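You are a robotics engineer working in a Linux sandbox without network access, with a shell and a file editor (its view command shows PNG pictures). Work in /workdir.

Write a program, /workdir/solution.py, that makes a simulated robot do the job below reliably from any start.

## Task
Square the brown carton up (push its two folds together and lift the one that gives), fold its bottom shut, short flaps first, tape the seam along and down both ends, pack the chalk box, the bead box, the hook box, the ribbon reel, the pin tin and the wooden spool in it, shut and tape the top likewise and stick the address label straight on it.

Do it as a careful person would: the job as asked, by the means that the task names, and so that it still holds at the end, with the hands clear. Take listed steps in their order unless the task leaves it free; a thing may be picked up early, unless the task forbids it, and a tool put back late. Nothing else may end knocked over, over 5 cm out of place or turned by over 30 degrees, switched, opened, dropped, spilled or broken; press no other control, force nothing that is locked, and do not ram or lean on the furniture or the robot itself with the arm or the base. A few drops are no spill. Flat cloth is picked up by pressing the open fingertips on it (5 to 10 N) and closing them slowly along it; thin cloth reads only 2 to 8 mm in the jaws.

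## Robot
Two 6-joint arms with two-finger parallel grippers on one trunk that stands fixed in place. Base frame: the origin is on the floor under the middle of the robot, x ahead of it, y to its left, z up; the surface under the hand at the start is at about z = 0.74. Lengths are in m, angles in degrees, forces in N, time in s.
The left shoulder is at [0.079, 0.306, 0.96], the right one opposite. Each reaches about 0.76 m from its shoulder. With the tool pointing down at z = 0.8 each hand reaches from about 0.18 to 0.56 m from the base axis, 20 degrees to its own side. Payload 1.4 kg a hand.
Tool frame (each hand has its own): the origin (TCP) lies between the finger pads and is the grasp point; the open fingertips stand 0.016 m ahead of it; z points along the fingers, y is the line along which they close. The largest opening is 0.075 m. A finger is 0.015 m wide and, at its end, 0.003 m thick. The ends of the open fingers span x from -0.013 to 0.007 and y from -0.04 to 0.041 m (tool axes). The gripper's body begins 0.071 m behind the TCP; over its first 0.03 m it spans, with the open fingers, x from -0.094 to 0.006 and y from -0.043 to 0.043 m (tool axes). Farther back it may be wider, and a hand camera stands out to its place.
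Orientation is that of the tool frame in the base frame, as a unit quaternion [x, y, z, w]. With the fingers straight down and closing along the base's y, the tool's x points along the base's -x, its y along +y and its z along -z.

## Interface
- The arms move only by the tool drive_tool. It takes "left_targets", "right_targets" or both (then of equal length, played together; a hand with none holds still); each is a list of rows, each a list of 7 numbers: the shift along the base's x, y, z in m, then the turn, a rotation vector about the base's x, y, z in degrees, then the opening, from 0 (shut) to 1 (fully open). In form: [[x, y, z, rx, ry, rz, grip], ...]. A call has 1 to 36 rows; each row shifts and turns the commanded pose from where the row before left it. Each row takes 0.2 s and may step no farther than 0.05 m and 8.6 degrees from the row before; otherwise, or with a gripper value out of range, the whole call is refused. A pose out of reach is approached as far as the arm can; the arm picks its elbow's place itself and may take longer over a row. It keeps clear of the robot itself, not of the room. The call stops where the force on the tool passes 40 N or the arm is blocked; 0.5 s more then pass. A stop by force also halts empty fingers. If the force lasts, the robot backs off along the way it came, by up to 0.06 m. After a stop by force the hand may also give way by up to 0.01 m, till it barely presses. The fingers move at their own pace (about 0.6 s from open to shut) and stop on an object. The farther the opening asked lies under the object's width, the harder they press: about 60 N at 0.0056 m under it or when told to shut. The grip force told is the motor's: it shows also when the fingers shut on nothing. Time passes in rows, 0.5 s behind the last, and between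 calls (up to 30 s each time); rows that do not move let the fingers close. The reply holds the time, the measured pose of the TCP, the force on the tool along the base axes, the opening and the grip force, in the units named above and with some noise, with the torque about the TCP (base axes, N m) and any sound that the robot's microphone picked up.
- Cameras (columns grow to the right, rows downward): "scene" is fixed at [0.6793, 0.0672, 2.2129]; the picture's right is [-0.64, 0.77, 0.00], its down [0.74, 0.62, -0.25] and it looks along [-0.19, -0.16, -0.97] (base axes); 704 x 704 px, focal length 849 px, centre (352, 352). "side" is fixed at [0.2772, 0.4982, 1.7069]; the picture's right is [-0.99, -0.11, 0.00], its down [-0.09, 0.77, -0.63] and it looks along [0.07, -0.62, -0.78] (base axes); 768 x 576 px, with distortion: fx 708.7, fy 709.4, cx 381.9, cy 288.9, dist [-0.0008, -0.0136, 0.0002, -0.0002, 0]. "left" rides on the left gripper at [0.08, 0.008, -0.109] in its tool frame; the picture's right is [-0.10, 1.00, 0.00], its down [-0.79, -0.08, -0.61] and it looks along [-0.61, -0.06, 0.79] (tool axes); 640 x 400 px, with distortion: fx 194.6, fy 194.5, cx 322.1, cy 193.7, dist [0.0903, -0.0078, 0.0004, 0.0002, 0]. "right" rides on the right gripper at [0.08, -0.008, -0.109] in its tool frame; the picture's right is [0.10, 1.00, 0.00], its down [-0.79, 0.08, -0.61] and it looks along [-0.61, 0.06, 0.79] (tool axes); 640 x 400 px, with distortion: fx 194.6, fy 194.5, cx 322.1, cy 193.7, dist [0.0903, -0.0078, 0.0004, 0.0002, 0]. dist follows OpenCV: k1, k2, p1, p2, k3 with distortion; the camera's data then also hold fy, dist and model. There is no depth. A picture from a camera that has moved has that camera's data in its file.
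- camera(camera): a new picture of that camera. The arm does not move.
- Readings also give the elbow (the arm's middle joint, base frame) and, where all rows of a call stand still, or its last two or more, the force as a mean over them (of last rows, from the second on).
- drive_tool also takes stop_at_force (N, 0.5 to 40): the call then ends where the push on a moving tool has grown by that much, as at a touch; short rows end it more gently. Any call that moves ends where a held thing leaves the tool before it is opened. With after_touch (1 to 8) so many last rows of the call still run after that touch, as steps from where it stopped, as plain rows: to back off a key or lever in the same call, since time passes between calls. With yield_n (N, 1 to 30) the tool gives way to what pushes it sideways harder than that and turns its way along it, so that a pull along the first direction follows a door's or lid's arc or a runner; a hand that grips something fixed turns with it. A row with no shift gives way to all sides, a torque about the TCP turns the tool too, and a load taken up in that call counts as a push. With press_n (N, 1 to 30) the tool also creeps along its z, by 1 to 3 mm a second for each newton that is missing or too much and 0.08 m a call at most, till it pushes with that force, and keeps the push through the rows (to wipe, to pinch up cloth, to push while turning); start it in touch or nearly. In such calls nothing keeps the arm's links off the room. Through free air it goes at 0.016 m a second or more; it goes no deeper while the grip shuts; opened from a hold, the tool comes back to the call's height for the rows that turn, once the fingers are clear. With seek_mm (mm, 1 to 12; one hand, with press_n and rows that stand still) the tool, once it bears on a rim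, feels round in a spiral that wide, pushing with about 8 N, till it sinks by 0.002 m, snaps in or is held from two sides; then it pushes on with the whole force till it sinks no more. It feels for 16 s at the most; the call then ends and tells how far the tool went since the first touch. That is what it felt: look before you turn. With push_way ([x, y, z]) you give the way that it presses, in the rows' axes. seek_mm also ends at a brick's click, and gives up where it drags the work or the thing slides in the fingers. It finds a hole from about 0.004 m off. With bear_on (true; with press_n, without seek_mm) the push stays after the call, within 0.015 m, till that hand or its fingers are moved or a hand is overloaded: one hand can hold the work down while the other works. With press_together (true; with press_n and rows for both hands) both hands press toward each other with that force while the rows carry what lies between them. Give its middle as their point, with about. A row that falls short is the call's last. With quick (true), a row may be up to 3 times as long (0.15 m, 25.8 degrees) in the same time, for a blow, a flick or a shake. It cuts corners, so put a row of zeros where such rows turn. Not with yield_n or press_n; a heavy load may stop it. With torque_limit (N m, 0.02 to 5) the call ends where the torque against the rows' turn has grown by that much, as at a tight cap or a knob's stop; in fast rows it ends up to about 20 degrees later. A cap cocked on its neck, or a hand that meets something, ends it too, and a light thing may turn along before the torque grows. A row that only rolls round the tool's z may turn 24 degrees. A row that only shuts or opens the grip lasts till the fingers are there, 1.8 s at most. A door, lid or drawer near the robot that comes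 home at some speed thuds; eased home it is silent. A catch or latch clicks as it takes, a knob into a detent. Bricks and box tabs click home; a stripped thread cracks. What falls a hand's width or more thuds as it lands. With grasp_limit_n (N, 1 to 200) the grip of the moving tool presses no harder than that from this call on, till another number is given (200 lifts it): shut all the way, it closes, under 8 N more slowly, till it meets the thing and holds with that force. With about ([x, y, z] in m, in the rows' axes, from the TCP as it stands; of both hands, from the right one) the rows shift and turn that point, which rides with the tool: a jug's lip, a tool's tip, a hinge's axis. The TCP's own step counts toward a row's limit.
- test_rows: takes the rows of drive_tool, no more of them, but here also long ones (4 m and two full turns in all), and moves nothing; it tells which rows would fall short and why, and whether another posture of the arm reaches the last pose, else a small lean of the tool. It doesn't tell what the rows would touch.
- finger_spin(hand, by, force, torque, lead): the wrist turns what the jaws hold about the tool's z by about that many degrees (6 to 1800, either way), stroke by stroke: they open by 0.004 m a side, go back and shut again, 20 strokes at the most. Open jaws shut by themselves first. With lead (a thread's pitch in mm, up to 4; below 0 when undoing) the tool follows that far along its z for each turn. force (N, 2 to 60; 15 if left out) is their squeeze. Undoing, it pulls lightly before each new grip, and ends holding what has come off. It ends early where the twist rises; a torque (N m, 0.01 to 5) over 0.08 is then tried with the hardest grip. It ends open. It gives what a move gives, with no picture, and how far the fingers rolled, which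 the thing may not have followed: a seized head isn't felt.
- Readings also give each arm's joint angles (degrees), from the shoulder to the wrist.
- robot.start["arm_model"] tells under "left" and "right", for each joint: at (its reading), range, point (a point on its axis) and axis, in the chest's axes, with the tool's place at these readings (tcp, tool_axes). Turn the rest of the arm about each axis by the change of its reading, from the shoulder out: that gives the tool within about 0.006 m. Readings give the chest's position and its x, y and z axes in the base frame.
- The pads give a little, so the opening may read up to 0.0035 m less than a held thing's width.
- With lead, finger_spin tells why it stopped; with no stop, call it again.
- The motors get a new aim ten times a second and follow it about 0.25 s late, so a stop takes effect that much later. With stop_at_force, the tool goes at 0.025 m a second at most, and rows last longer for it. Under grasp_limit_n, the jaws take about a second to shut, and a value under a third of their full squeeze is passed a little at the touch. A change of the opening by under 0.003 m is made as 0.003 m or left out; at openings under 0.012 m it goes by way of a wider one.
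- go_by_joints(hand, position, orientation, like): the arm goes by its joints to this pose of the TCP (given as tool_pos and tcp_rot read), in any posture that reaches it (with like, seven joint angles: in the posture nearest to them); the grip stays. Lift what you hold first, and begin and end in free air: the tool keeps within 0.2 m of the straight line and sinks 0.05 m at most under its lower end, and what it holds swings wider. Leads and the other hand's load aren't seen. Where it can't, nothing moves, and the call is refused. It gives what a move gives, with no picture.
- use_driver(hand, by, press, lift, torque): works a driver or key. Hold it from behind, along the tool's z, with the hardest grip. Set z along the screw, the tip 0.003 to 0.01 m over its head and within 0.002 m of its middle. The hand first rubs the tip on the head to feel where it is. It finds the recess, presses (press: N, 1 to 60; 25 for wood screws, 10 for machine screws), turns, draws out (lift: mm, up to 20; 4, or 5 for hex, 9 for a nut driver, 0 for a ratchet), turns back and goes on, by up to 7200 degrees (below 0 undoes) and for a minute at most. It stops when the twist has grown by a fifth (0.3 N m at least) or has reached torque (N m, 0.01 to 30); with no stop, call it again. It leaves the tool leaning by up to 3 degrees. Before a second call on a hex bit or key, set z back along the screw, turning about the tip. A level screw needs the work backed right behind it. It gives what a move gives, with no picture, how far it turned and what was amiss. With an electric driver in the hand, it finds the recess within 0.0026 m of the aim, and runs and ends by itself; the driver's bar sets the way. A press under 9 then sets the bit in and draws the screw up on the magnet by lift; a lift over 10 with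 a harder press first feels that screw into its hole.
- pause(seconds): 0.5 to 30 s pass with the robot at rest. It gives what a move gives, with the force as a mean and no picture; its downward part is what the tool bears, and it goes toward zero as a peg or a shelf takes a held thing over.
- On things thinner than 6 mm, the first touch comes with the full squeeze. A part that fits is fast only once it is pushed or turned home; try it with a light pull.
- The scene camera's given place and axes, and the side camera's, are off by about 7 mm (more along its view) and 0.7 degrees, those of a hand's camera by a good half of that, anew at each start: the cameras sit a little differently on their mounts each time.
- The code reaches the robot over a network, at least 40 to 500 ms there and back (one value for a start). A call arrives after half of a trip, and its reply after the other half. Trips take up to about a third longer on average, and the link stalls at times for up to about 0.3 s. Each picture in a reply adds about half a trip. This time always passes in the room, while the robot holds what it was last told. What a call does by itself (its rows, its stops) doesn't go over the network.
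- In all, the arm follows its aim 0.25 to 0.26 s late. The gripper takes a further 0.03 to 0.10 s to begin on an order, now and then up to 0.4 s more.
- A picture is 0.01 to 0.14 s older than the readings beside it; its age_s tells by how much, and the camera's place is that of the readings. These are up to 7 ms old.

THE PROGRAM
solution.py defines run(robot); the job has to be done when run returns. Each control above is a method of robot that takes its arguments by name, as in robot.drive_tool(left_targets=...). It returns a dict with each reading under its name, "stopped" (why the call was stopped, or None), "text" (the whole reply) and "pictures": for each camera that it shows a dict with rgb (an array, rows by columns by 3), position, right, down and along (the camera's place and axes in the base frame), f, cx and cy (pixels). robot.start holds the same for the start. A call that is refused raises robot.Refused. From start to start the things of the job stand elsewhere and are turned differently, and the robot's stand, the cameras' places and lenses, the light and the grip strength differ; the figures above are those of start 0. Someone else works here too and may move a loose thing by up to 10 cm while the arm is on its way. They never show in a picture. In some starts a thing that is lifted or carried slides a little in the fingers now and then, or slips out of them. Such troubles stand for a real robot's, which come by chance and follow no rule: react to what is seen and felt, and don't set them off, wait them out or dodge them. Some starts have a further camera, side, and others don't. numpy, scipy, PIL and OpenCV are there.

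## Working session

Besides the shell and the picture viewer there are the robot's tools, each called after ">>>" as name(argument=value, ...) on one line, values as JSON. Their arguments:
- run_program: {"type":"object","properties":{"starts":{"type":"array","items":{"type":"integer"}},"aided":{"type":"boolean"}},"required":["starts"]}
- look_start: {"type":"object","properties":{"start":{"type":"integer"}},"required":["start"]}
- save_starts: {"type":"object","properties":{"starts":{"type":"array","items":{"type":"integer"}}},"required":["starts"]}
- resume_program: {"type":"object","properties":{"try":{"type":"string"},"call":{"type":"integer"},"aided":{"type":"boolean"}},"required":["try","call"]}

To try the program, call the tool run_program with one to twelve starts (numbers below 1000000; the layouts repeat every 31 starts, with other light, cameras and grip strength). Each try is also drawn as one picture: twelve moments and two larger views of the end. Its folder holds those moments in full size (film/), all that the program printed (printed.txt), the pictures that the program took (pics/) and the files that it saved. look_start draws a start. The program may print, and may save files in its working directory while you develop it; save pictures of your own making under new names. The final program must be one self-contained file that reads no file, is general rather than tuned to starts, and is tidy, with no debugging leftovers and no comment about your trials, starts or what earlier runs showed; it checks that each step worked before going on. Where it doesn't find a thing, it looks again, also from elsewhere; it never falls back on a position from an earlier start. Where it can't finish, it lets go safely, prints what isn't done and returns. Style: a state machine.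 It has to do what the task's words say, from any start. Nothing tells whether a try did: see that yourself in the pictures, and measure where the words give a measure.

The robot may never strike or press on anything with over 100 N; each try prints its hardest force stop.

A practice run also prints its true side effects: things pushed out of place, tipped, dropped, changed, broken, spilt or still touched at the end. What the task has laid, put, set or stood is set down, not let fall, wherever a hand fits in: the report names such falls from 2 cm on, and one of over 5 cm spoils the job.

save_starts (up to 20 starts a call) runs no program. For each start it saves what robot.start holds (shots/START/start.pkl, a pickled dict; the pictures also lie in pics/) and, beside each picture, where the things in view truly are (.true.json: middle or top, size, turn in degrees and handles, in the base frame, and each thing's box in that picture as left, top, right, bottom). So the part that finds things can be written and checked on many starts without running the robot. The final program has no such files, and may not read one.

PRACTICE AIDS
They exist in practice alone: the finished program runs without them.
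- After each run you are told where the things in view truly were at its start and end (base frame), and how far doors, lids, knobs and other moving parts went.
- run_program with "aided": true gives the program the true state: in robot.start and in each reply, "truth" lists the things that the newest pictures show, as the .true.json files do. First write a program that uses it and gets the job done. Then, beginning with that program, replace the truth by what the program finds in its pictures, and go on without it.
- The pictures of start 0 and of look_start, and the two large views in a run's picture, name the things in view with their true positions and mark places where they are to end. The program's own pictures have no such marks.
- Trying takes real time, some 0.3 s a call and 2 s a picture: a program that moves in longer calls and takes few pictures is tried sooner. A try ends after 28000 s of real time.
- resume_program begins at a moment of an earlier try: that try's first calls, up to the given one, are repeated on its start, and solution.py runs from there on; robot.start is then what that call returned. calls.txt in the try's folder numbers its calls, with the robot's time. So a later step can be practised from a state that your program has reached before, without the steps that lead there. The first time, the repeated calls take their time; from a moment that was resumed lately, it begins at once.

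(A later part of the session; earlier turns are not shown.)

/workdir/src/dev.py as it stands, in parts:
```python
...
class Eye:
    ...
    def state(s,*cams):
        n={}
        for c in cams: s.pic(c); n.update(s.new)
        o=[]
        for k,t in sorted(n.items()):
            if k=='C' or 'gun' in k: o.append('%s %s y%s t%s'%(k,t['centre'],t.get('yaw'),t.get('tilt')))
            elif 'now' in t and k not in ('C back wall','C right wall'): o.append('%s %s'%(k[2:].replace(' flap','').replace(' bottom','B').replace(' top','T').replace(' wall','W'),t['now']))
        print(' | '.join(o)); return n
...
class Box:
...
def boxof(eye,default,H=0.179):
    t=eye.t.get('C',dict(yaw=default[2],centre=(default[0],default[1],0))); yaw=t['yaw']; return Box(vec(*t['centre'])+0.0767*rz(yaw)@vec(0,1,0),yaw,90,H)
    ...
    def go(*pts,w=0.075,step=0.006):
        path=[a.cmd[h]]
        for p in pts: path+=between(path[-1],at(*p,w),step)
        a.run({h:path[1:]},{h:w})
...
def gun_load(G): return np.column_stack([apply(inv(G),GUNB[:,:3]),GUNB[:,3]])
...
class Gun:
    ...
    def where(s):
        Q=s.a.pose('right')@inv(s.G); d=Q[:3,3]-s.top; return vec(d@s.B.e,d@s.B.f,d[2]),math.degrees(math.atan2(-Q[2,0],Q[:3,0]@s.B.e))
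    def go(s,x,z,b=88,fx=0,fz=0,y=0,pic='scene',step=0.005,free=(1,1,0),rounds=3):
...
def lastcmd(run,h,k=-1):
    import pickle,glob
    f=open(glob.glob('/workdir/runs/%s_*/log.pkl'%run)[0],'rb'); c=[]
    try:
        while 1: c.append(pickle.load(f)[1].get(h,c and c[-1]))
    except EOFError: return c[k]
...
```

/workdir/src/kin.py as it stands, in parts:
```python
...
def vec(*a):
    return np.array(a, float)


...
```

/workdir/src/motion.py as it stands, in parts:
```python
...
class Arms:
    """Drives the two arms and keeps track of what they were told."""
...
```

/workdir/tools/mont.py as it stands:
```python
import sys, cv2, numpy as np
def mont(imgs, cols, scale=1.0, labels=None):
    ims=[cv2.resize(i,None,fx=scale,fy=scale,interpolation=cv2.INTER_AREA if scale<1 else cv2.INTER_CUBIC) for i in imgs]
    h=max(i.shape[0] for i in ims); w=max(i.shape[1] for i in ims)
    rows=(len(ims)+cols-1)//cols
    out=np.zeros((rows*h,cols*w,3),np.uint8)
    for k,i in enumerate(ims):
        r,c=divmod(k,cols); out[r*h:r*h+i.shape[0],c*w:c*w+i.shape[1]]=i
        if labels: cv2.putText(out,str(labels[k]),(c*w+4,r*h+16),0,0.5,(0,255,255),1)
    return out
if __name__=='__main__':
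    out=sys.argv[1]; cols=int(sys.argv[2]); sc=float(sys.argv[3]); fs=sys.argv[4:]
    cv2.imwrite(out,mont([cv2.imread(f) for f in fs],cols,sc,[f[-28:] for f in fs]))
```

```bash
cd /workdir; cat src/dev.py; cat src/dev0.py; cat tools/dry.py tools/lc.sh
```

```text
from motion import *
TIP=vec(0,0,0.016)
def aim(az,pitch): return rz(az)@vec(math.cos(math.radians(pitch)),0,-math.sin(math.radians(pitch)))
def brief(a,h,tag=''):
    print(tag,h[0],np.round(a.pose(h)[:3,3],3),'err',np.round((a.pose(h)[:3,3]-a.cmd[h][:3,3])*1000).astype(int),'F',a.last[h+'_force'],'w',a.width(h))
class Eye:
    def __init__(s,robot): s.r=robot; s.t={}
    def pic(s,c):
        r=s.r.camera(camera=c); s.new={t['name'].replace('brown carton','C'):t for t in r.get('truth') or []}; s.t.update(s.new); return r['pictures'][c]
    def state(s,*cams):
        n={}
        for c in cams: s.pic(c); n.update(s.new)
        o=[]
        for k,t in sorted(n.items()):
            if k=='C' or 'gun' in k: o.append('%s %s y%s t%s'%(k,t['centre'],t.get('yaw'),t.get('tilt')))
            elif 'now' in t and k not in ('C back wall','C right wall'): o.append('%s %s'%(k[2:].replace(' flap','').replace(' bottom','B').replace(' top','T').replace(' wall','W'),t['now']))
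        print(' | '.join(o)); return n
def gun_pose(p,s,beta):
    u=-(s*math.cos(math.radians(beta))+UP*math.sin(math.radians(beta))); v=-s*math.sin(math.radians(beta))+UP*math.cos(math.radians(beta))
    return frame(p,np.column_stack([u,v,np.cross(u,v)]))
def gun_grasp(tau,flip,u=0.04):
    t=math.radians(tau); return frame((u-0.231,0.035,0),axes(vec(math.sin(t),0,-math.cos(t)),vec(0,-1 if flip else 1,0)))
def lying(hp,yaw): return frame(vec(hp[0],hp[1],0.769)+rz(yaw)@vec(0.231,-0.035,0),rz(yaw))
def gun_truth(t): return (vec(*t['centre'])+rz(t['yaw'])@vec(-0.0937,-0.0165,0))[:2],t['yaw']
WALL16=Block(frame((0.4,-0.655-0.5,1),rz(4)),(2,0.5,1))
def cs(a): return math.cos(math.radians(a)),math.sin(math.radians(a))
class Box:
    """standing carton: centre, yaw of e, wall angle, rim height"""
    def __init__(s,c,yaw,skew,H):
        s.c=vec(c[0],c[1],TABLE); s.yaw=yaw; s.e=rz(yaw)@vec(1,0,0); s.f=np.cross(UP,s.e); s.g=rz(yaw+skew)@vec(1,0,0); s.H=H
    def hinge(s,k):
        if k in 'LR':
            sg=1 if k=='R' else -1; n=-sg*np.cross(s.g,UP); return s.c+sg*0.11*s.e+UP*(s.H-0.007),n,s.g,0.074
        sg=1 if k=='F' else -1; return s.c+sg*0.075*s.g+UP*(s.H-0.0035),-sg*s.f,s.e,0.11
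    def on(s,k,th,rho,along=0,off=0.0065):
        h,n,t,_=s.hinge(k); c,si=cs(th); return h+rho*(si*n+c*UP)+off*(-c*n+si*UP)+along*t
    def blocks(s,ang):
        out=[]
        for k in 'LRNF':
            h,n,t,w=s.hinge(k); c,si=cs(ang.get(k,0)); d=si*n+c*UP
            out.append(Block(frame(h+0.0375*d,np.column_stack([t,d,np.cross(t,d)])),(w,0.0375,0.003)))
            out.append(Block(frame(h-UP*s.H/2,np.column_stack([t,UP,np.cross(t,UP)])),(w,s.H/2,0.003)))
        return out
def choose(hand,pts,blocks,opening,others=None,azs=range(-180,180,20),pitches=(30,45,60,75),rolls=range(-120,121,30),ok=None,tip=TIP):
    best=(-99,None)
    for az in azs:
        for p in pitches:
            z=aim(az,p); R0=axes(z,aim(az+90,0))
            for r in rolls:
                R=R0@rz(r)
                if ok and not ok(R): continue
                m=99
                for i in range(len(pts))[::-1]:
                    m=min(m,comfort(hand,frame(pts[i]-R@tip,R),opening,blocks[i],others and others[i]))
                    if m<=best[0]: break
                if m>best[0]: best=(m,R,(az,p,r))
    print(hand,round(best[0]),best[2:],file=__import__('sys').stderr); return best[1]
def tipped(p,R): return frame(p-R@TIP,R)
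def balls_at(h,T,opening): return arm_balls(h,ik(h,T),hand_balls(opening))
def choose2(hand,pts,blocks,opening,others=None,azs=range(-180,180,20),p0s=(25,35),p1s=(45,55,65,75),rolls=range(-90,91,30),tip=TIP):
    """orientation path: pitch goes from p0 to p1"""
    best=(-99,None); n=len(pts)
    for az in azs:
        for r in rolls:
            for p0 in p0s:
                for p1 in p1s:
                    Rf=lambda s,az=az,r=r,p0=p0,p1=p1: axes(aim(az,p0+(p1-p0)*min(1,max(0,s))),aim(az+90,0))@rz(r)
                    m=99
                    for i in [n-1,0]+list(range(1,n-1)):
                        R=Rf(i/(n-1)); m=min(m,comfort(hand,frame(pts[i]-R@tip,R),opening,blocks[i],others and others[i]))
                        if m<=best[0]: break
                    if m>best[0]: best=(m,Rf,(az,p0,p1,r))
    print(hand,round(best[0]),best[2:],file=__import__('sys').stderr); return best[1]
def RZ(az,p): return axes(aim(az,p),aim(az+90,0))
TABLE16=[standing((0.4,0.27),0,(0.5,0.5,0.08)),WALL16]
def boxof(eye,default,H=0.179):
    t=eye.t.get('C',dict(yaw=default[2],centre=(default[0],default[1],0))); yaw=t['yaw']; return Box(vec(*t['centre'])+0.0767*rz(yaw)@vec(0,1,0),yaw,90,H)
def solid(B): return [standing(B.c,B.yaw,(0.235,0.16,B.H+0.076))]+TABLE16
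def bend(a,B,k,deg,ang,h='right',alongs=(-0.02,0,0.02),lift=0.008):
    hg,n,t,_=B.hinge(k); ax=np.cross(UP,n); best=(-999,)
    def arc(G,th,l): R=turn(ax,th); return frame(hg+R@(G[:3,3]-hg)+l*UP,R@G[:3,:3])
    bl=[b for i,b in enumerate(B.blocks(ang)) if i//2!='LRNF'.index(k)]+TABLE16
    for al in alongs:
        for lean in range(-50,51,10):
            for sg in (1,-1):
                G=frame(hg+0.063*UP-0.002*n+al*t,axes(turn(n,lean)@-UP,sg*n))
                E=arc(G,deg,lift)
                m=min(comfort(h,T,0.04,bl,a.balls(other(h))) for T in (shifted(G,-0.045*G[:3,2]),G,E,shifted(E,-0.03*E[:3,2]+0.02*UP)))
                if m>best[0]: best=(m,G,(al,lean,sg))
    m,G,w=best; print('bend',k,round(m),w,file=__import__('sys').stderr)
    a.travel(h,shifted(G,-0.045*G[:3,2]),solid(B),0.04); a.line(h,G); a.settle(h,G); a.grip(h,0,grasp_limit_n=40); G=a.cmd[h]
    a.run({h:[arc(G,0,lift/2)]+[arc(G,x,lift) for x in np.arange(0,deg+1,5)]+[arc(G,x,lift/2) for x in np.arange(deg,deg*0.55,-5)]+[arc(G,deg*0.53,0)]})
    a.grip(h,0.03); a.shift(h,-0.04*a.cmd[h][:3,2]+0.005*UP)
def squeeze(a,B,k,w1,ang,h='right'):
    hg,n,t,_=B.hinge(k); Rm=RZ(B.yaw+90,78)
    def at(x,z,w): return frame(hg+(x-w/2-0.002)*n+z*UP-0.025*B.f-Rm@TIP,Rm)
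    def go(*pts,w=0.075,step=0.006):
        path=[a.cmd[h]]
        for p in pts: path+=between(path[-1],at(*p,w),step)
        a.run({h:path[1:]},{h:w})
    a.travel(h,at(0.05,0.06,0.075),B.blocks(ang)+TABLE16,0.075); a.settle(h,at(0.05,0.06,0.075))
    go((0.052,-0.02)); go((0.052,-0.035),w=0.058); go((0.038,-0.042),w=0.042); go((w1-0.004,-0.042),w=w1)
    go((0.04,-0.025),w=0.055); go((0.05,0.0),(0.05,0.06))
def sidebend(a,B,k,deg,ang,h='left',lift=0.002,report=None):
    hg,n,t,_=B.hinge(k); ax=np.cross(UP,n); s=B.e*SIDE[h]; best=(-999,); t0=ang.get(k,0)
    def arc(G,th,l): R=turn(ax,th); return frame(hg+R@(G[:3,3]-hg)+l*UP,R@G[:3,:3])
    bl=[b for i,b in enumerate(B.blocks(ang)) if i!=2*'LRNF'.index(k)]+TABLE16
    for p in range(-10,61,10):
        for sg in (1,-1):
            G=frame(hg+0.06*UP-0.002*n-0.098*s,axes(s*cs(p)[0]-UP*cs(p)[1],sg*n))
            G0=arc(G,t0,0)
            m=min(comfort(h,T,0.02,bl,a.balls(other(h))) for T in (shifted(G0,-0.045*G0[:3,2]),G0,arc(G,deg/2,lift),arc(G,deg,lift)))
            if m>best[0]: best=(m,G0,(p,sg))
    m,G,w=best; print('sidebend',k,round(m),w,file=__import__('sys').stderr)
    a.travel(h,shifted(G,-0.045*G[:3,2]),solid(B),0.04); a.line(h,G); a.settle(h,G); a.grip(h,0,grasp_limit_n=60); G=a.cmd[h]
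    a.run({h:[arc(G,x-t0,lift) for x in np.linspace(t0,deg,int((deg-t0)/6)+2)]})
    if report: report()
    a.run({h:[arc(G,x-t0,0) for x in np.linspace(deg,deg*0.5,8)]})
    a.grip(h,0.025); a.shift(h,-0.045*a.cmd[h][:3,2])
GUNB=np.array([[u-0.231,v+0.035,0,r] for u,v,r in [(-0.05,0,0.018),(-0.02,0,0.018),(0.01,0,0.018),(0.06,0.005,0.028),(0.1,0.025,0.035),(0.125,0.05,0.035),(0.125,0,0.035),(0.15,0.025,0.035),(0.19,-0.015,0.03),(0.228,-0.03,0.03)]])
def gun_load(G): return np.column_stack([apply(inv(G),GUNB[:,:3]),GUNB[:,3]])
def heard(a): return [t for t in a.last['text'].split('\n') if not t.startswith(('left','right','time','chest'))]
class Gun:
    def __init__(s,a,B,eye): s.a=a; s.B=B; s.eye=eye; s.G=gun_grasp(25,1,0.04); s.top=B.c+UP*B.H; s.off=np.zeros(3)
    def where(s):
        Q=s.a.pose('right')@inv(s.G); d=Q[:3,3]-s.top; return vec(d@s.B.e,d@s.B.f,d[2]),math.degrees(math.atan2(-Q[2,0],Q[:3,0]@s.B.e))
    def go(s,x,z,b=88,fx=0,fz=0,y=0,pic='scene',step=0.005,free=(1,1,0),rounds=3):
        a,B=s.a,s.B; hs=[]
        for i in range(rounds):
            p=vec(x,y,z)+s.off; P=gun_pose(s.top+p[0]*B.e+p[2]*UP+p[1]*B.f,-B.e,b)
            a.line('right',loaded('right',P@s.G,[(3.7*UP,apply(P,(-0.12,0.045,0))),(fx*B.e+fz*UP,P[:3,3])]),step); hs+=heard(a)
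            d,bb=s.where(); err=(vec(x,y,z)-d)*free
            if np.abs(err).max()<0.004: break
            s.off+=0.7*err
        print((x,z,b,fx,fz),'roller',np.round(d,3),'b',round(bb),'off',np.round(s.off,3),np.round([a.force('right')@v for v in (B.e,B.f,UP)],1),hs)
        if pic: s.eye.pic(pic)
def lastcmd(run,h,k=-1):
    import pickle,glob
    f=open(glob.glob('/workdir/runs/%s_*/log.pkl'%run)[0],'rb'); c=[]
    try:
        while 1: c.append(pickle.load(f)[1].get(h,c and c[-1]))
    except EOFError: return c[k]
CAM=vec(0.08,0,-0.109); LOOK=vec(-0.61,0,0.79)
from kin import *
import json
class Bot:
    def __init__(s, robot):
        s.r=robot; s.last=robot.start
        if 'left_tool_pos' not in s.last: s.last=robot.pause(seconds=0.5)
        s.cmd={h:s.pose(h) for h in HANDS}
        s.grip={h:min(1,max(0,s.last[h+'_grip_width']/0.075)) for h in HANDS}
        s.n=0
    def pose(s,h): return frame(s.last[h+'_tool_pos'],Rot.from_quat(s.last[h+'_tcp_rot']).as_matrix())
    def q(s,h): return joints_of(h,s.last[h+'_joint angles'])
    def play(s,paths,grips=None,**kw):
        n=max(len(p) for p in paths.values())
        rows={}
        for h,p in paths.items():
            p=list(p)+[p[-1]]*(n-len(p)); prev=s.cmd[h]; rows[h]=[]
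            g=(grips or {}).get(h,s.grip[h]); s.grip[h]=g
            for T in p:
                rows[h].append([*map(float,T[:3,3]-prev[:3,3]),*map(float,rotvec(T[:3,:3]@prev[:3,:3].T)),float(g)]); prev=T
        for i in range(0,n,36):
            r=s.r.drive_tool(**{h+'_targets':rows[h][i:i+36] for h in rows},**kw); s.last=r
            open('log.txt','a').write(r['text']+'\n\n')
            short=[l for l in r['text'].split('\n') if 'out of reach' in l]
            if short: raise RuntimeError(short)
            if r['stopped']:
                print('STOP',r['stopped'][:28],r['stopped'][33:60] if 'changed' not in r['stopped'] else '',end=' ')
                for h in rows: s.cmd[h]=s.pose(h)
                return False
        for h,p in paths.items(): s.cmd[h]=p[-1]
        return True
    def line(s,A,B,v=0.03,w=7):
        d,a=gap(A,B); n=max(1,int(math.ceil(max(d/v,a/w)-1e-6)))
        return [blend(A,B,(i+1)/n) for i in range(n)]
    def jline(s,h,A,B,v=0.035,w=7):
        qa,qb=ik(h,A),ik(h,B); n=1
        while True:
            P=[fk(h,qa+(qb-qa)*i/n) for i in range(n+1)]
            if all(gap(a,b)[0]<=v and gap(a,b)[1]<=w for a,b in zip(P,P[1:])): return P[1:]
            n+=1
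    def go(s,h,T,v=0.03,w=7,grip=None,**kw):
        m=margin(h,T)
        if m<0: raise RuntimeError(('MARGIN',h,m,ik(h,T)))
        return s.play({h:s.line(s.cmd[h],T,v,w)},{h:grip} if grip is not None else None,**kw)
    def jgo(s,h,T,grip=None,**kw):
        m=margin(h,T)
        if m<0: raise RuntimeError(('MARGIN',h,m,ik(h,T)))
        return s.play({h:s.jline(h,s.cmd[h],T)},{h:grip} if grip is not None else None,**kw)
    def set(s,h,g,**kw): return s.play({h:[s.cmd[h]]},{h:g},**kw)
    def pic(s,c):
        r=s.r.camera(camera=c); s.truth=r.get('truth'); return r['pictures'][c]
    def show(s,tag='',hands=HANDS):
        for h in hands:
            e=s.pose(h)[:3,3]-s.cmd[h][:3,3]
            print(tag,h,'t',s.last['time_s'],'p',np.round(s.pose(h)[:3,3],4),'err mm',np.round(e*1000,1),'deg',np.round(rotvec(s.pose(h)[:3,:3]@s.cmd[h][:3,:3].T),1),'F',s.last[h+'_force'],'T',s.last[h+'_torque'],'w',s.last[h+'_grip_width'],'q',np.round(s.q(h)))
CAM={'left':(vec(0.08,0.008,-0.109),vec(-0.10,1,0),vec(-0.61,-0.06,0.79)),'right':(vec(0.08,-0.008,-0.109),vec(0.10,1,0),vec(-0.61,0.06,0.79))}
def look(h,target,eye,tilt=0,rolls=range(-180,180,10)):
    """tool pose with camera at eye, target seen 'tilt' degrees above picture centre"""
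    p,r,a=CAM[h]; Rc=axes(a,r)
    d=unit(np.asarray(target)-eye); best=None
    y0=unit(np.cross(d,[0.3,0.1,1]))
    for ro in rolls:
        R=axes(d,turn(d,ro)@y0)@ry(-tilt)@Rc.T
        T=frame(eye-R@p,R); m=min(margin(h,T),15)
        ch=chain(h,ik(h,T)) if m>-80 else None
        if ch is None: continue
        sc=m+100*min(T[2,3],0.86)*3
        if best is None or sc>best[0]: best=(sc,T,m)
    return best[1],best[2]
def truth(b,pat='carton'):
    for t in b.truth or []:
        if pat in t['name']:
            print('   ',t['name'].replace('brown carton','C'),t.get('centre',t.get('top')),t.get('now',''),t.get('yaw',''),t.get('tilt',''),end=';')
    print()

def best(h,p,z,y):
    return max((frame(p,axes(z,s*y)) for s in (1,-1)),key=lambda T:margin(h,T))
def servo(b,h,T,n=3):
    for i in range(n):
        b.go(h,shifted(b.cmd[h],T[:3,3]-b.pose(h)[:3,3]))
def up(h,T,a=12):
    q=ik(h,T).copy(); q[1]-=a; return fk(h,q)
def brief(b,h,tag=''):
    print(tag,h[0],np.round(b.pose(h)[:3,3],4),np.round(b.pose(h)[:3,2],2),b.last[h+'_force'],end=' ')
TIP=vec(0,0,0.016)
def tipped(p,R): return frame(np.asarray(p)-R@TIP,R)

def walls(b):
    print(' | '.join(t['name'].replace('brown carton','C').replace(' flap','').replace('bottom','b').replace('top','t')+' '+str(t.get('now',''))+(' %s y%s t%s'%(t['centre'],t.get('yaw'),t.get('tilt')) if t['name']=='brown carton' else '') for t in b.truth or [] if 'carton' in t['name'] and 'inside' not in t['name']))
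def aim(az,pitch): return rz(az)@vec(math.cos(math.radians(pitch)),0,-math.sin(math.radians(pitch)))
def lowfinger(h,p,z,w=0.075):
    """pose with fingers closing in the vertical plane, the lower fingertip at p"""
    c=[]
    for s in (1,-1):
        R=axes(z,s*UP); c.append(frame(p-R@vec(0,-s*(w/2+0.0015),0.016),R))
    return max(c,key=lambda T:margin(h,T))
def touch(b,h,d=None,f=4):
    b.go(h,shifted(b.cmd[h],-0.05*UP if d is None else d),v=0.003,stop_at_force=f); brief(b,h,'touch'); print(); return b.pose(h)
def mv(b,h,d,v=0.005,**kw):
    b.go(h,shifted(b.cmd[h],d),v=v,**kw); brief(b,h); print()
def carton(b,cam='scene'):
    b.pic(cam); t=[t for t in b.truth if t['name']=='brown carton'][0]
    e=rz(t['yaw'])@vec(1,0,0); return vec(*t['centre'][:2],0.74),e,np.cross(UP,e)
def tiptool(h,p,z,y): return best(h,np.asarray(p)-0.016*unit(z),z,y)
def arc(B,e,th,r=0.15): return B+r*(math.cos(math.radians(th))*e+math.sin(math.radians(th))*UP)
def gun_pose(p,s,beta):
    u=-(s*math.cos(math.radians(beta))+UP*math.sin(math.radians(beta))); v=-s*math.sin(math.radians(beta))+UP*math.cos(math.radians(beta))
    return frame(p,np.column_stack([u,v,np.cross(u,v)]))
def gun_grasp(tau,u=0.04):
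    t=math.radians(tau); return frame((u-0.231,0.035,0),axes(vec(math.sin(t),0,-math.cos(t)),vec(0,1,0)))
# dry.py RUN [n-th reply from the end]: runs solution.py on an ideal fake robot starting from the poses in RUN/log.txt
import sys,re,os,runpy,json,glob
sys.path.insert(0,'/workdir/src')
from kin import *
from body import *
txt=open(glob.glob('/workdir/runs/%s*/log.txt'%sys.argv[1])[0]).read()
k=-int(sys.argv[2]) if len(sys.argv)>2 else -1
def get(key): return json.loads(re.findall(r'^%s: (.*)$'%key,txt,re.M)[k])
class Fake:
    class Refused(Exception): pass
    def __init__(s):
        s.T={h:frame(get(h+'_tool_pos'),Rot.from_quat(get(h+'_tcp_rot')).as_matrix()) for h in HANDS}
        s.w={h:get(h+'_grip_width') for h in HANDS}; s.n=0; s.t=0; s.start=s.reply()
    def reply(s):
        r={'stopped':None,'text':'','time_s':s.t,'pictures':{}}
        for h in HANDS:
            q=ik(h,s.T[h]); g=-SIDE[h]
            r.update({h+'_tool_pos':list(s.T[h][:3,3]),h+'_tcp_rot':list(Rot.from_matrix(s.T[h][:3,:3]).as_quat()),h+'_grip_width':round(s.w[h],4),h+'_force':[0,0,0],h+'_torque':[0,0,0],h+'_grasp_force':0,
                h+'_joint angles':[g*q[0],q[1],0,q[2],q[3],90-g*q[4],g*q[5]]})
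        return r
    def pause(s,seconds): return s.reply()
    def camera(s,camera): return {'pictures':{camera:None},'truth':[]}
    def drive_tool(s,**kw):
        s.n+=1; worst=99; n=max(len(kw.get(h+'_targets',[])) for h in HANDS); s.t+=0.2*n+0.7
        if 'stop_at_force' in kw: n=(n+1)//2
        for i in range(n):
            for h in HANDS:
                if h+'_targets' not in kw: continue
                r=kw[h+'_targets'][i]
                assert np.linalg.norm(r[:3])<=0.05 and np.linalg.norm(r[3:6])<=8.6,('row too long',r)
                s.T[h]=frame(s.T[h][:3,3]+r[:3],Rot.from_rotvec(np.radians(r[3:6])).as_matrix()@s.T[h][:3,:3]); s.w[h]=r[6]*0.075
                m=margin(h,s.T[h]); assert m>0,('margin',s.n,h,m,ik(h,s.T[h]))
            b={h:arm_balls(h,ik(h,s.T[h]),hand_balls(s.w[h])) for h in HANDS}
            worst=min(worst,*[margin(h,s.T[h]) for h in HANDS],1000*arms_gap(*b.values()),*[1000*self_gap(x) for x in b.values()])
        if worst<8: print('DRY: call',s.n,'tight',round(worst),file=sys.stderr)
        r=s.reply()
        if 'stop_at_force' in kw: r['stopped']='touch'
        return r
os.chdir('/workdir/v'); sys.stdout=open('/dev/null','w')
f=Fake(); runpy.run_path('/workdir/solution.py')['run'](f); print('DRY ok',f.n,'calls',round(f.t),'s',file=sys.stderr)
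#!/bin/bash
# cropped montage of the last run's pictures: lc.sh cols scale box [grep pattern] [tail n]
cd /workdir; o=${O:-v/a.png}; rm -f $o; d=${D:-$(ls -d runs/* | sort -V | tail -1)}; echo $d
python3 tools/crop.py $o $1 $2 $3 $(ls $d/pics/*.png | sort -V | grep -v /000_ | grep -E "${4:-.}" | tail -${5:-100})
```

```bash
cd /workdir; cat runs/059_start16/printed.txt; tail -32 runs/059_start16/calls.txt | cut -c1-160; ls runs | tail -20; python3 - <<'E'
import pickle,numpy as np
f=open('/workdir/runs/059_start16/log.pkl','rb');i=0
try:
    while 1:
        r,c=pickle.load(f); print(i,r['time_s'],{h:np.round(T[:3,3],3).tolist() for h,T in c.items()}); i+=1
except EOFError: pass
E
```

```text
(-0.06, 0.022, 70, 0, -6) roller [-0.057  0.001  0.025] b 68 off [-0.008 -0.007  0.   ] [ 0.5 -0.8 -1.9] ['heard: rip']
 l [ 0.479 -0.058  0.937] err [  5 -19  41] F [0.7, 0.8, 16.0] w 0.0
C [0.408, -0.205, 0.866] y-57.0 t90 | backB 87.8 | frontB 90.2 | leftB 89.9 | leftW 90.4 | rightB 91.5 | red tape gun [0.444, -0.116, 1.084] y-57.0 t88
(-0.095, 0.022, 52, -1, -6) roller [-0.098  0.004  0.021] b 53 off [ 0.003 -0.01   0.   ] [-2.   1.7  1. ] ['heard: rip']
(-0.12, 0.022, 50, -1, -5) roller [-0.121  0.003  0.02 ] b 51 off [ 0.003 -0.01   0.   ] [ 1.8 -2.4 -2.5] []
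(-0.134, 0.018, 50, 1, -3) roller [-0.122 -0.001  0.02 ] b 49 off [-0.006 -0.007  0.   ] [ 1.3 -1.9 -5.4] []
(-0.14, 0.005, 50, 2.5, -2) roller [-0.119 -0.002  0.019] b 46 off [-0.021 -0.003  0.   ] [ 0.5 -0.5 -2.4] []
(-0.14, -0.015, 50, 4, -1) roller [-0.113 -0.002  0.016] b 42 off [-0.04 -0.    0.  ] [ 1.3 -0.4  0. ] ['heard: rip']
C [0.406, -0.205, 0.866] y-57.0 t90 | backB 87.8 | frontB 90.2 | leftB 89.9 | leftW 90.4 | rightB 91.5 | red tape gun [0.382, -0.011, 1.06] y-55.0 t87
(-0.14, -0.055, 50, 4, -1) roller [-0.106 -0.001  0.008] b 35 off [-0.064  0.002  0.   ] [-0.9  0.6  8.7] ['heard: rip']
C [0.406, -0.205, 0.866] y-57.0 t90 | backB 87.9 | frontB 90.2 | leftB 89.9 | leftW 90.4 | rightB 91.5 | red tape gun [0.38, -0.003, 1.048] y-56.0 t88
(-0.14, -0.055, 56, 4, 0) roller [-0.112 -0.002  0.009] b 38 off [-0.084  0.006  0.   ] [-0.9  2.   6.9] []
(-0.14, -0.055, 62, 4, 0) roller [-0.114  0.001  0.01 ] b 41 off [-0.102  0.007  0.   ] [0.1 0.4 6.7] []
Traceback (most recent call last):
  File "solution.py", line 15, in run
    for b in (56,62,68,74): g.go(-0.14,-0.055,b,4,0,rounds=1,**P)
                            ~~~~^^^^^^^^^^^^^^^^^^^^^^^^^^^^^^^^^
  File "/workdir/src/dev.py", line 131, in go
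    a.line('right',loaded('right',P@s.G,[(3.7*UP,apply(P,(-0.12,0.045,0))),(fx*B.e+fz*UP,P[:3,3])]),step); hs+=heard(a)
    ~~~~~~^^^^^^^^^^^^^^^^^^^^^^^^^^^^^^^^^^^^^^^^^^^^^^^^^^^^^^^^^^^^^^^^^^^^^^^^^^^^^^^^^^^^^^^^^^^^^^^
  File "/workdir/src/motion.py", line 97, in line
    self.run({hand: between(self.cmd[hand], T, step)}, None if opening is None else {hand: opening}, **options)
    ~~~~~~~~^^^^^^^^^^^^^^^^^^^^^^^^^^^^^^^^^^^^^^^^^^^^^^^^^^^^^^^^^^^^^^^^^^^^^^^^^^^^^^^^^^^^^^^^^^^^^^^^^^^
  File "/workdir/src/motion.py", line 94, in run
    raise Trouble(stop)
motion.Trouble: right hand out of reach, approached as far as the arm can: row 2 (row 2: the arm would meet the other arm; short by 0.003 m and 3.0 degrees)
290 504.1 s drive_tool
291 508.4 s drive_tool
292 509.7 s pause
293 511.7 s drive_tool
294 512.9 s pause
295 517.3 s drive_tool
296 518.4 s drive_tool
297 519.4 s drive_tool
298 521.2 s drive_tool
299 522.1 s drive_tool
300 523.3 s drive_tool
301 525.3 s drive_tool
302 525.5 s camera
303 530.6 s drive_tool
304 531.8 s drive_tool
305 532.8 s drive_tool
306 533.0 s camera
307 535.4 s drive_tool
308 535.6 s camera
309 536.7 s drive_tool
310 537.0 s camera
311 538.5 s drive_tool
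312 538.7 s camera
313 540.4 s drive_tool
314 540.7 s camera
315 541.1 s camera
316 543.8 s drive_tool
317 544.1 s camera
318 544.5 s camera
319 546.0 s drive_tool
320 547.2 s drive_tool
321 548.3 s drive_tool
040_start16
041_start16
042_start16
043_start16
044_start16
045_start16
046_start16
047_start16
048_start16
049_start16
050_start16
051_start16
052_start16
053_start16
054_start16
055_start16
056_start16
057_start16
058_start16
059_start16
0 517.3 {'right': [0.411, -0.091, 1.124]}
1 518.4 {'right': [0.411, -0.085, 1.124]}
2 519.4 {'right': [0.411, -0.081, 1.124]}
3 521.2 {'left': [0.48, -0.055, 0.969]}
4 522.1 {'left': [0.48, -0.053, 0.968]}
5 523.3 {'left': [0.48, -0.055, 0.936]}
6 525.3 {'left': [0.474, -0.038, 0.896]}
7 530.6 {'right': [0.361, 0.004, 1.108]}
8 531.8 {'right': [0.364, -0.003, 1.108]}
9 532.8 {'right': [0.364, -0.007, 1.108]}
10 535.4 {'right': [0.348, 0.019, 1.107]}
11 536.7 {'right': [0.344, 0.022, 1.108]}
12 538.5 {'right': [0.341, 0.029, 1.096]}
13 540.4 {'right': [0.337, 0.036, 1.078]}
14 543.8 {'right': [0.33, 0.054, 1.038]}
15 546.0 {'right': [0.331, 0.059, 1.049]}
16 547.2 {'right': [0.334, 0.061, 1.056]}
17 548.3 {'right': [0.337, 0.061, 1.061]}
```

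```bash
cd /workdir; cat > solution.py <<'E'
import sys; sys.path.insert(0,'/workdir/src')
from dev import *
def run(robot):
    a=Arms(robot); eye=Eye(robot); D=(0.407,-0.205,-57); h='right'; a.opening[h]=0; l='left'; a.opening[l]=0
    B=boxof(eye,D); g=Gun(a,B,eye); a.cmd[h]=lastcmd('059',h,10); a.cmd[l]=lastcmd('059',l,6); a.load[h]=gun_load(g.G)
    P=dict(pic=None,y=0.003,rounds=1,free=(0,0,0)); g.off=vec(0.003,-0.010,0)
    for x in (-0.13,-0.14,-0.15,-0.16,-0.17,-0.18):
        g.go(x,0.02,52,-1,-4,**P); d,b=g.where()
        if d[2]<0.008 or d[0]<-0.148: break
    eye.state('scene','left','side')
    g.go(-0.145,-0.005,52,0,-1,**P)
    g.go(-0.14,-0.005,52,4,0,**P); eye.state('left','side')
    g.go(-0.14,-0.03,52,4,-1,**P)
    g.go(-0.14,-0.055,52,4,-1,**P); eye.state('left','side')
    for b in (58,64,70,76): g.go(-0.14,-0.055,b,4,0,**P)
    eye.state('left','side'); g.go(-0.16,-0.05,70,0,0,**P); g.go(-0.19,-0.0,70,0,0,**P); eye.state('scene','left','side')
E
python3 tools/dry.py 059 8
```

```text
DRY ok 13 calls 24 s
```

>>> resume_program(try="059_start16", call=308, aided=true)

```text
start 16: the program ran to its end; ended at 567 s after 26 calls; force stops 0; side effects: np carton back bottom is still touched; np gun is still touched; picture: runs/060_start16/film.png
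truly, at the start (base frame, m): brown carton middle [0.431, -0.122, 0.742], turned -86.0 degrees; chalk box middle [0.266, 0.022, 0.752], turned -166.0 degrees; brown carton inside top [0.387, -0.125, 0.818], turned -86.0 degrees; bead box middle [0.279, 0.111, 0.757], turned 15.0 degrees; hook box middle [0.496, 0.079, 0.75], turned 34.0 degrees; ribbon reel middle [0.31, 0.235, 0.754], turned 18.0 degrees; pin tin middle [0.382, 0.17, 0.753], turned -86.0 degrees; wooden spool middle [0.418, 0.228, 0.76], turned -174.0 degrees; address label middle [0.594, 0.14, 0.815], turned -86.0 degrees; brown carton left bottom flap middle [0.344, -0.093, 0.748], turned to 0.0 degrees (shut 90.0, open 0.0); brown carton front bottom flap middle [0.343, -0.128, 0.742], turned to 0.0 degrees (shut 90.0, open 0.0); spool rod middle [0.377, 0.305, 0.794], turned -86.0 degrees; brown carton left wall middle [0.429, -0.087, 0.748], turned to 2.0 degrees (shut 90.0, open 0.0); brown carton back bottom flap middle [0.353, -0.278, 0.751], turned to 0.0 degrees (shut 90.0, open 0.0); cone holder middle [0.284, 0.294, 0.757], turned -86.0 degrees; spool rod middle [0.418, 0.308, 0.794], turned -86.0 degrees
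truly, at the end (base frame, m): brown carton middle [0.404, -0.207, 0.866], turned -57.0 degrees; chalk box middle [0.266, 0.022, 0.752], turned -166.0 degrees; brown carton inside top [0.468, -0.166, 0.911], turned -57.0 degrees; bead box middle [0.279, 0.111, 0.757], turned 15.0 degrees; hook box middle [0.496, 0.079, 0.75], turned 34.0 degrees; ribbon reel middle [0.31, 0.235, 0.754], turned 18.0 degrees; pin tin middle [0.382, 0.17, 0.753], turned -86.0 degrees; wooden spool middle [0.418, 0.228, 0.76], turned -174.0 degrees; address label middle [0.594, 0.14, 0.815], turned -86.0 degrees; red tape gun middle [0.374, -0.022, 1.069], turned -70.0 degrees; brown carton left bottom flap middle [0.428, -0.103, 0.913], turned to 89.8 degrees (shut 90.0, open 0.0); brown carton back bottom flap middle [0.5, -0.143, 0.919], turned to 87.9 degrees (shut 90.0, open 0.0); brown carton back wall middle [0.532, -0.123, 0.866], turned to 89.6 degrees (shut 90.0, open 0.0); brown carton left wall middle [0.407, -0.071, 0.866], turned to 90.4 degrees (shut 90.0, open 0.0); brown carton front bottom flap middle [0.436, -0.187, 0.917], turned to 90.1 degrees (shut 90.0, open 0.0); brown carton right bottom flap middle [0.508, -0.227, 0.912], turned to 91.5 degrees (shut 90.0, open 0.0)
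truly, parts that move: brown carton left bottom flap turns from 90 (shut) to 0 (open) degrees: 0 at the start, 0 to 90 on the way, 89.8 at the end; brown carton front bottom flap turns from 90 (shut) to 0 (open) degrees: 0 at the start, 0 to 90.3 on the way, 90.1 at the end; brown carton left wall turns from 90 (shut) to 0 (open) degrees: 2 at the start, 2 to 90.4 on the way, 90.4 at the end; brown carton back bottom flap turns from 90 (shut) to 0 (open) degrees: 0 at the start, 0 to 87.9 on the way, 87.9 at the end; brown carton back wall turns from 90 (shut) to 0 (open) degrees: 89.6 at the start, 89.6 to 89.6 on the way, 89.6 at the end; brown carton left top flap turns from 90 (shut) to 0 (open) degrees: 0 at the start, 0 to 0 on the way, 0 at the end; brown carton right bottom flap turns from 90 (shut) to 0 (open) degrees: 91.5 at the start, 91.5 to 91.5 on the way, 91.5 at the end
(-0.13, 0.02, 52, -1, -4) roller [-0.126  0.005  0.021] b 52 off [ 0.003 -0.01   0.   ] [ 0.4  1.  -5. ] []
(-0.14, 0.02, 52, -1, -4) roller [-0.144  0.005  0.017] b 54 off [ 0.003 -0.01   0.   ] [ 1.6 -1.  -5.1] []
(-0.15, 0.02, 52, -1, -4) roller [-0.154  0.005  0.017] b 54 off [ 0.003 -0.01   0.   ] [ 0.3  0.4 -4.2] []
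C [0.407, -0.205, 0.866] y-57.0 t90 | backB 87.8 | frontB 90.2 | leftB 89.9 | leftW 90.4 | rightB 91.5 | red tape gun [0.375, -0.002, 1.07] y-52.0 t88
(-0.145, -0.005, 52, 0, -1) roller [-0.143  0.006 -0.002] b 53 off [ 0.003 -0.01   0.   ] [-2.  -0.1 -3.5] []
(-0.14, -0.005, 52, 4, 0) roller [-0.139  0.008 -0.001] b 53 off [ 0.003 -0.01   0.   ] [-6.  -0.4 -4.7] ['heard: snap, rip']
C [0.407, -0.205, 0.866] y-57.0 t90 | backB 87.8 | frontB 90.2 | leftB 89.9 | leftW 90.4 | rightB 91.5 | red tape gun [0.381, -0.008, 1.052] y-51.0 t90
(-0.14, -0.03, 52, 4, -1) roller [-0.14   0.01  -0.023] b 53 off [ 0.003 -0.01   0.   ] [-7.5 -0.6 -0.9] ['heard: snap']
(-0.14, -0.055, 52, 4, -1) roller [-0.141  0.028 -0.027] b 53 off [ 0.003 -0.01   0.   ] [-8.3 -1.3  6.3] []
C [0.41, -0.203, 0.866] y-57.0 t90 | backB 87.8 | frontB 90.2 | leftB 89.9 | leftW 90.4 | rightB 91.5 | red tape gun [0.386, -0.004, 1.029] y-51.0 t91
(-0.14, -0.055, 58, 4, 0) roller [-0.141  0.033 -0.023] b 58 off [ 0.003 -0.01   0.   ] [-8.5 -2.   4.6] []
(-0.14, -0.055, 64, 4, 0) roller [-0.143  0.039 -0.018] b 65 off [ 0.003 -0.01   0.   ] [-9.2 -1.1  5.5] []
(-0.14, -0.055, 70, 4, 0) roller [-0.144  0.043 -0.014] b 71 off [ 0.003 -0.01   0.   ] [-9.9 -1.5  6.6] []
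(-0.14, -0.055, 76, 4, 0) roller [-0.144  0.048 -0.01 ] b 77 off [ 0.003 -0.01   0.   ] [-7.6 -0.8  7.8] []
C [0.41, -0.203, 0.866] y-57.0 t90 | backB 87.8 | frontB 90.2 | leftB 89.9 | leftW 90.4 | rightB 91.5 | red tape gun [0.42, -0.053, 1.046] y-47.0 t92
(-0.16, -0.05, 70, 0, 0) roller [-0.151  0.033 -0.016] b 70 off [ 0.003 -0.01   0.   ] [ 0.9 -0.1 -0.1] []
(-0.19, -0.0, 70, 0, 0) roller [-0.178  0.005  0.009] b 69 off [ 0.003 -0.01   0.   ] [ 1.6 -2.1 -5.8] []
C [0.404, -0.207, 0.866] y-57.0 t90 | backB 87.9 | frontB 90.1 | leftB 89.8 | leftW 90.4 | rightB 91.5 | red tape gun [0.374, -0.022, 1.069] y-70.0 t84
```

```bash
cd /workdir; ls runs/060_start16/pics | grep png; cat tools/crop.py; tools/lc.sh 3 1 0,0,640,400 left
```

```text
362_scene.png
367_scene.png
368_left.png
369_side.png
372_left.png
373_side.png
376_left.png
377_side.png
382_left.png
383_side.png
386_scene.png
387_left.png
388_side.png
# crop.py out cols scale l,t,r,b files...
import sys,cv2,numpy as np
sys.path.insert(0,'/workdir/tools')
from mont import mont
out,cols,sc,box=sys.argv[1],int(sys.argv[2]),float(sys.argv[3]),list(map(int,sys.argv[4].split(',')))
ims=[cv2.resize(cv2.imread(f)[box[1]:box[3],box[0]:box[2]],None,fx=sc,fy=sc,interpolation=cv2.INTER_CUBIC) for f in sys.argv[5:]]
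cv2.imwrite(out,mont(ims,cols,1,[f.split('/')[-1][:-4] for f in sys.argv[5:]]))
runs/060_start16
```

View /workdir/v/a.png

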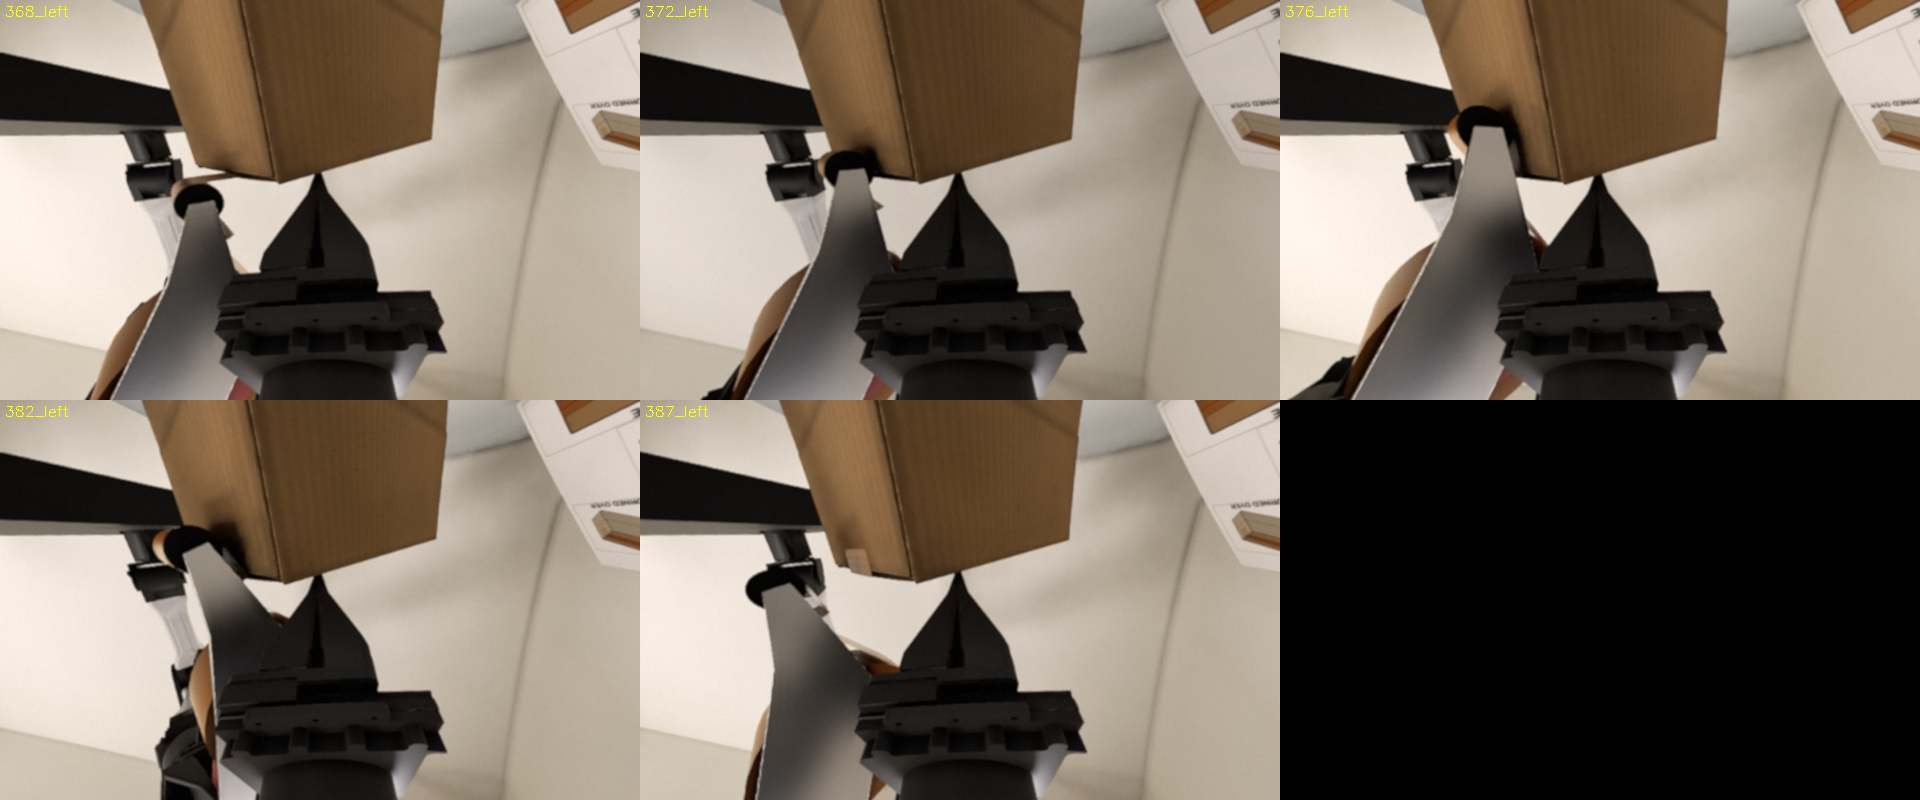

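View /workdir/runs/060_start16/film.png

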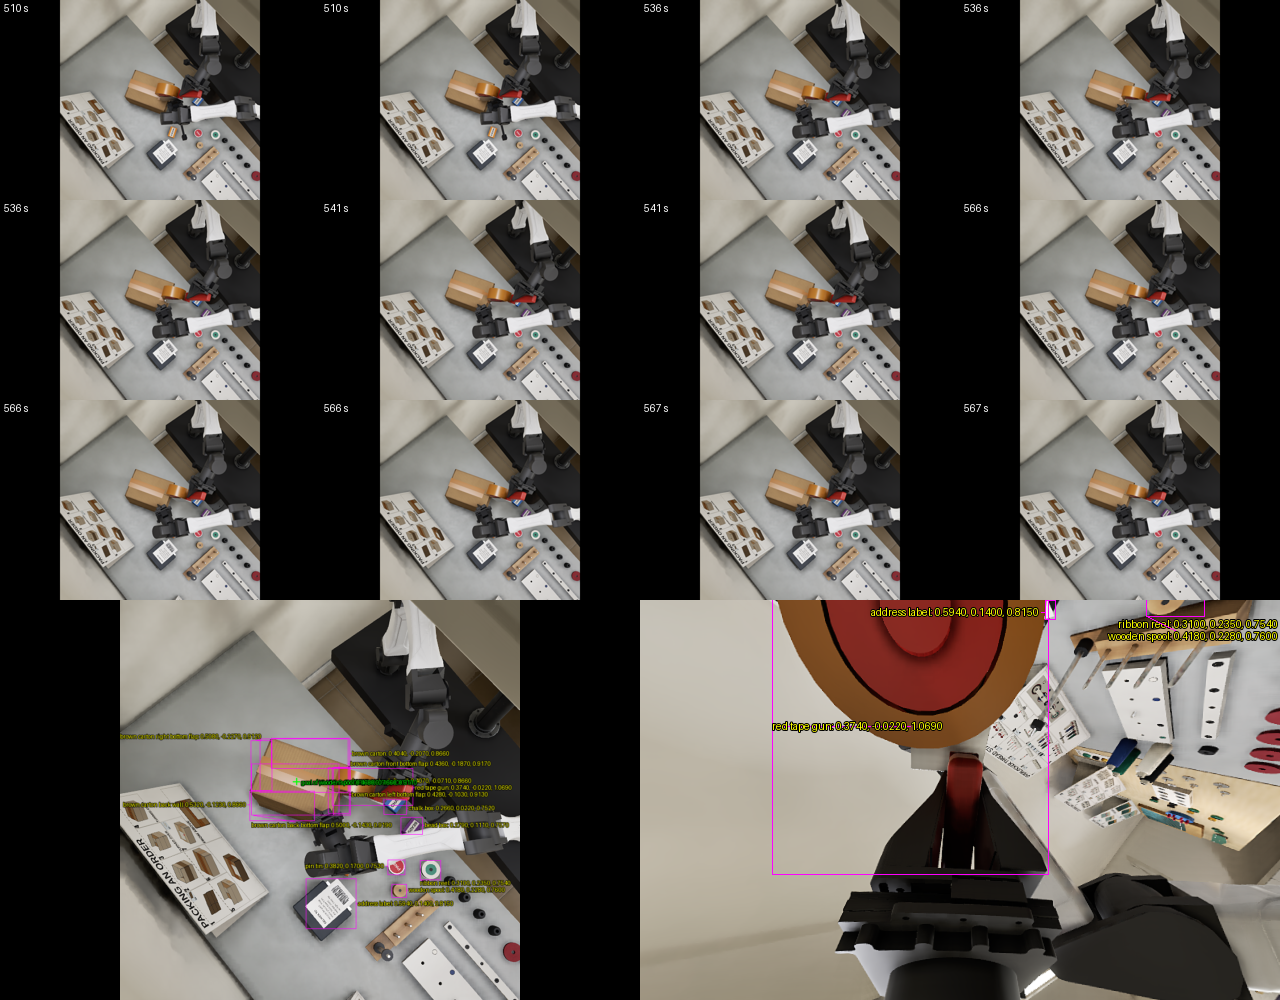

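```bash
cd /workdir; tools/lc.sh 3 3.5 140,90,320,260 left
```

```text
runs/060_start16
```

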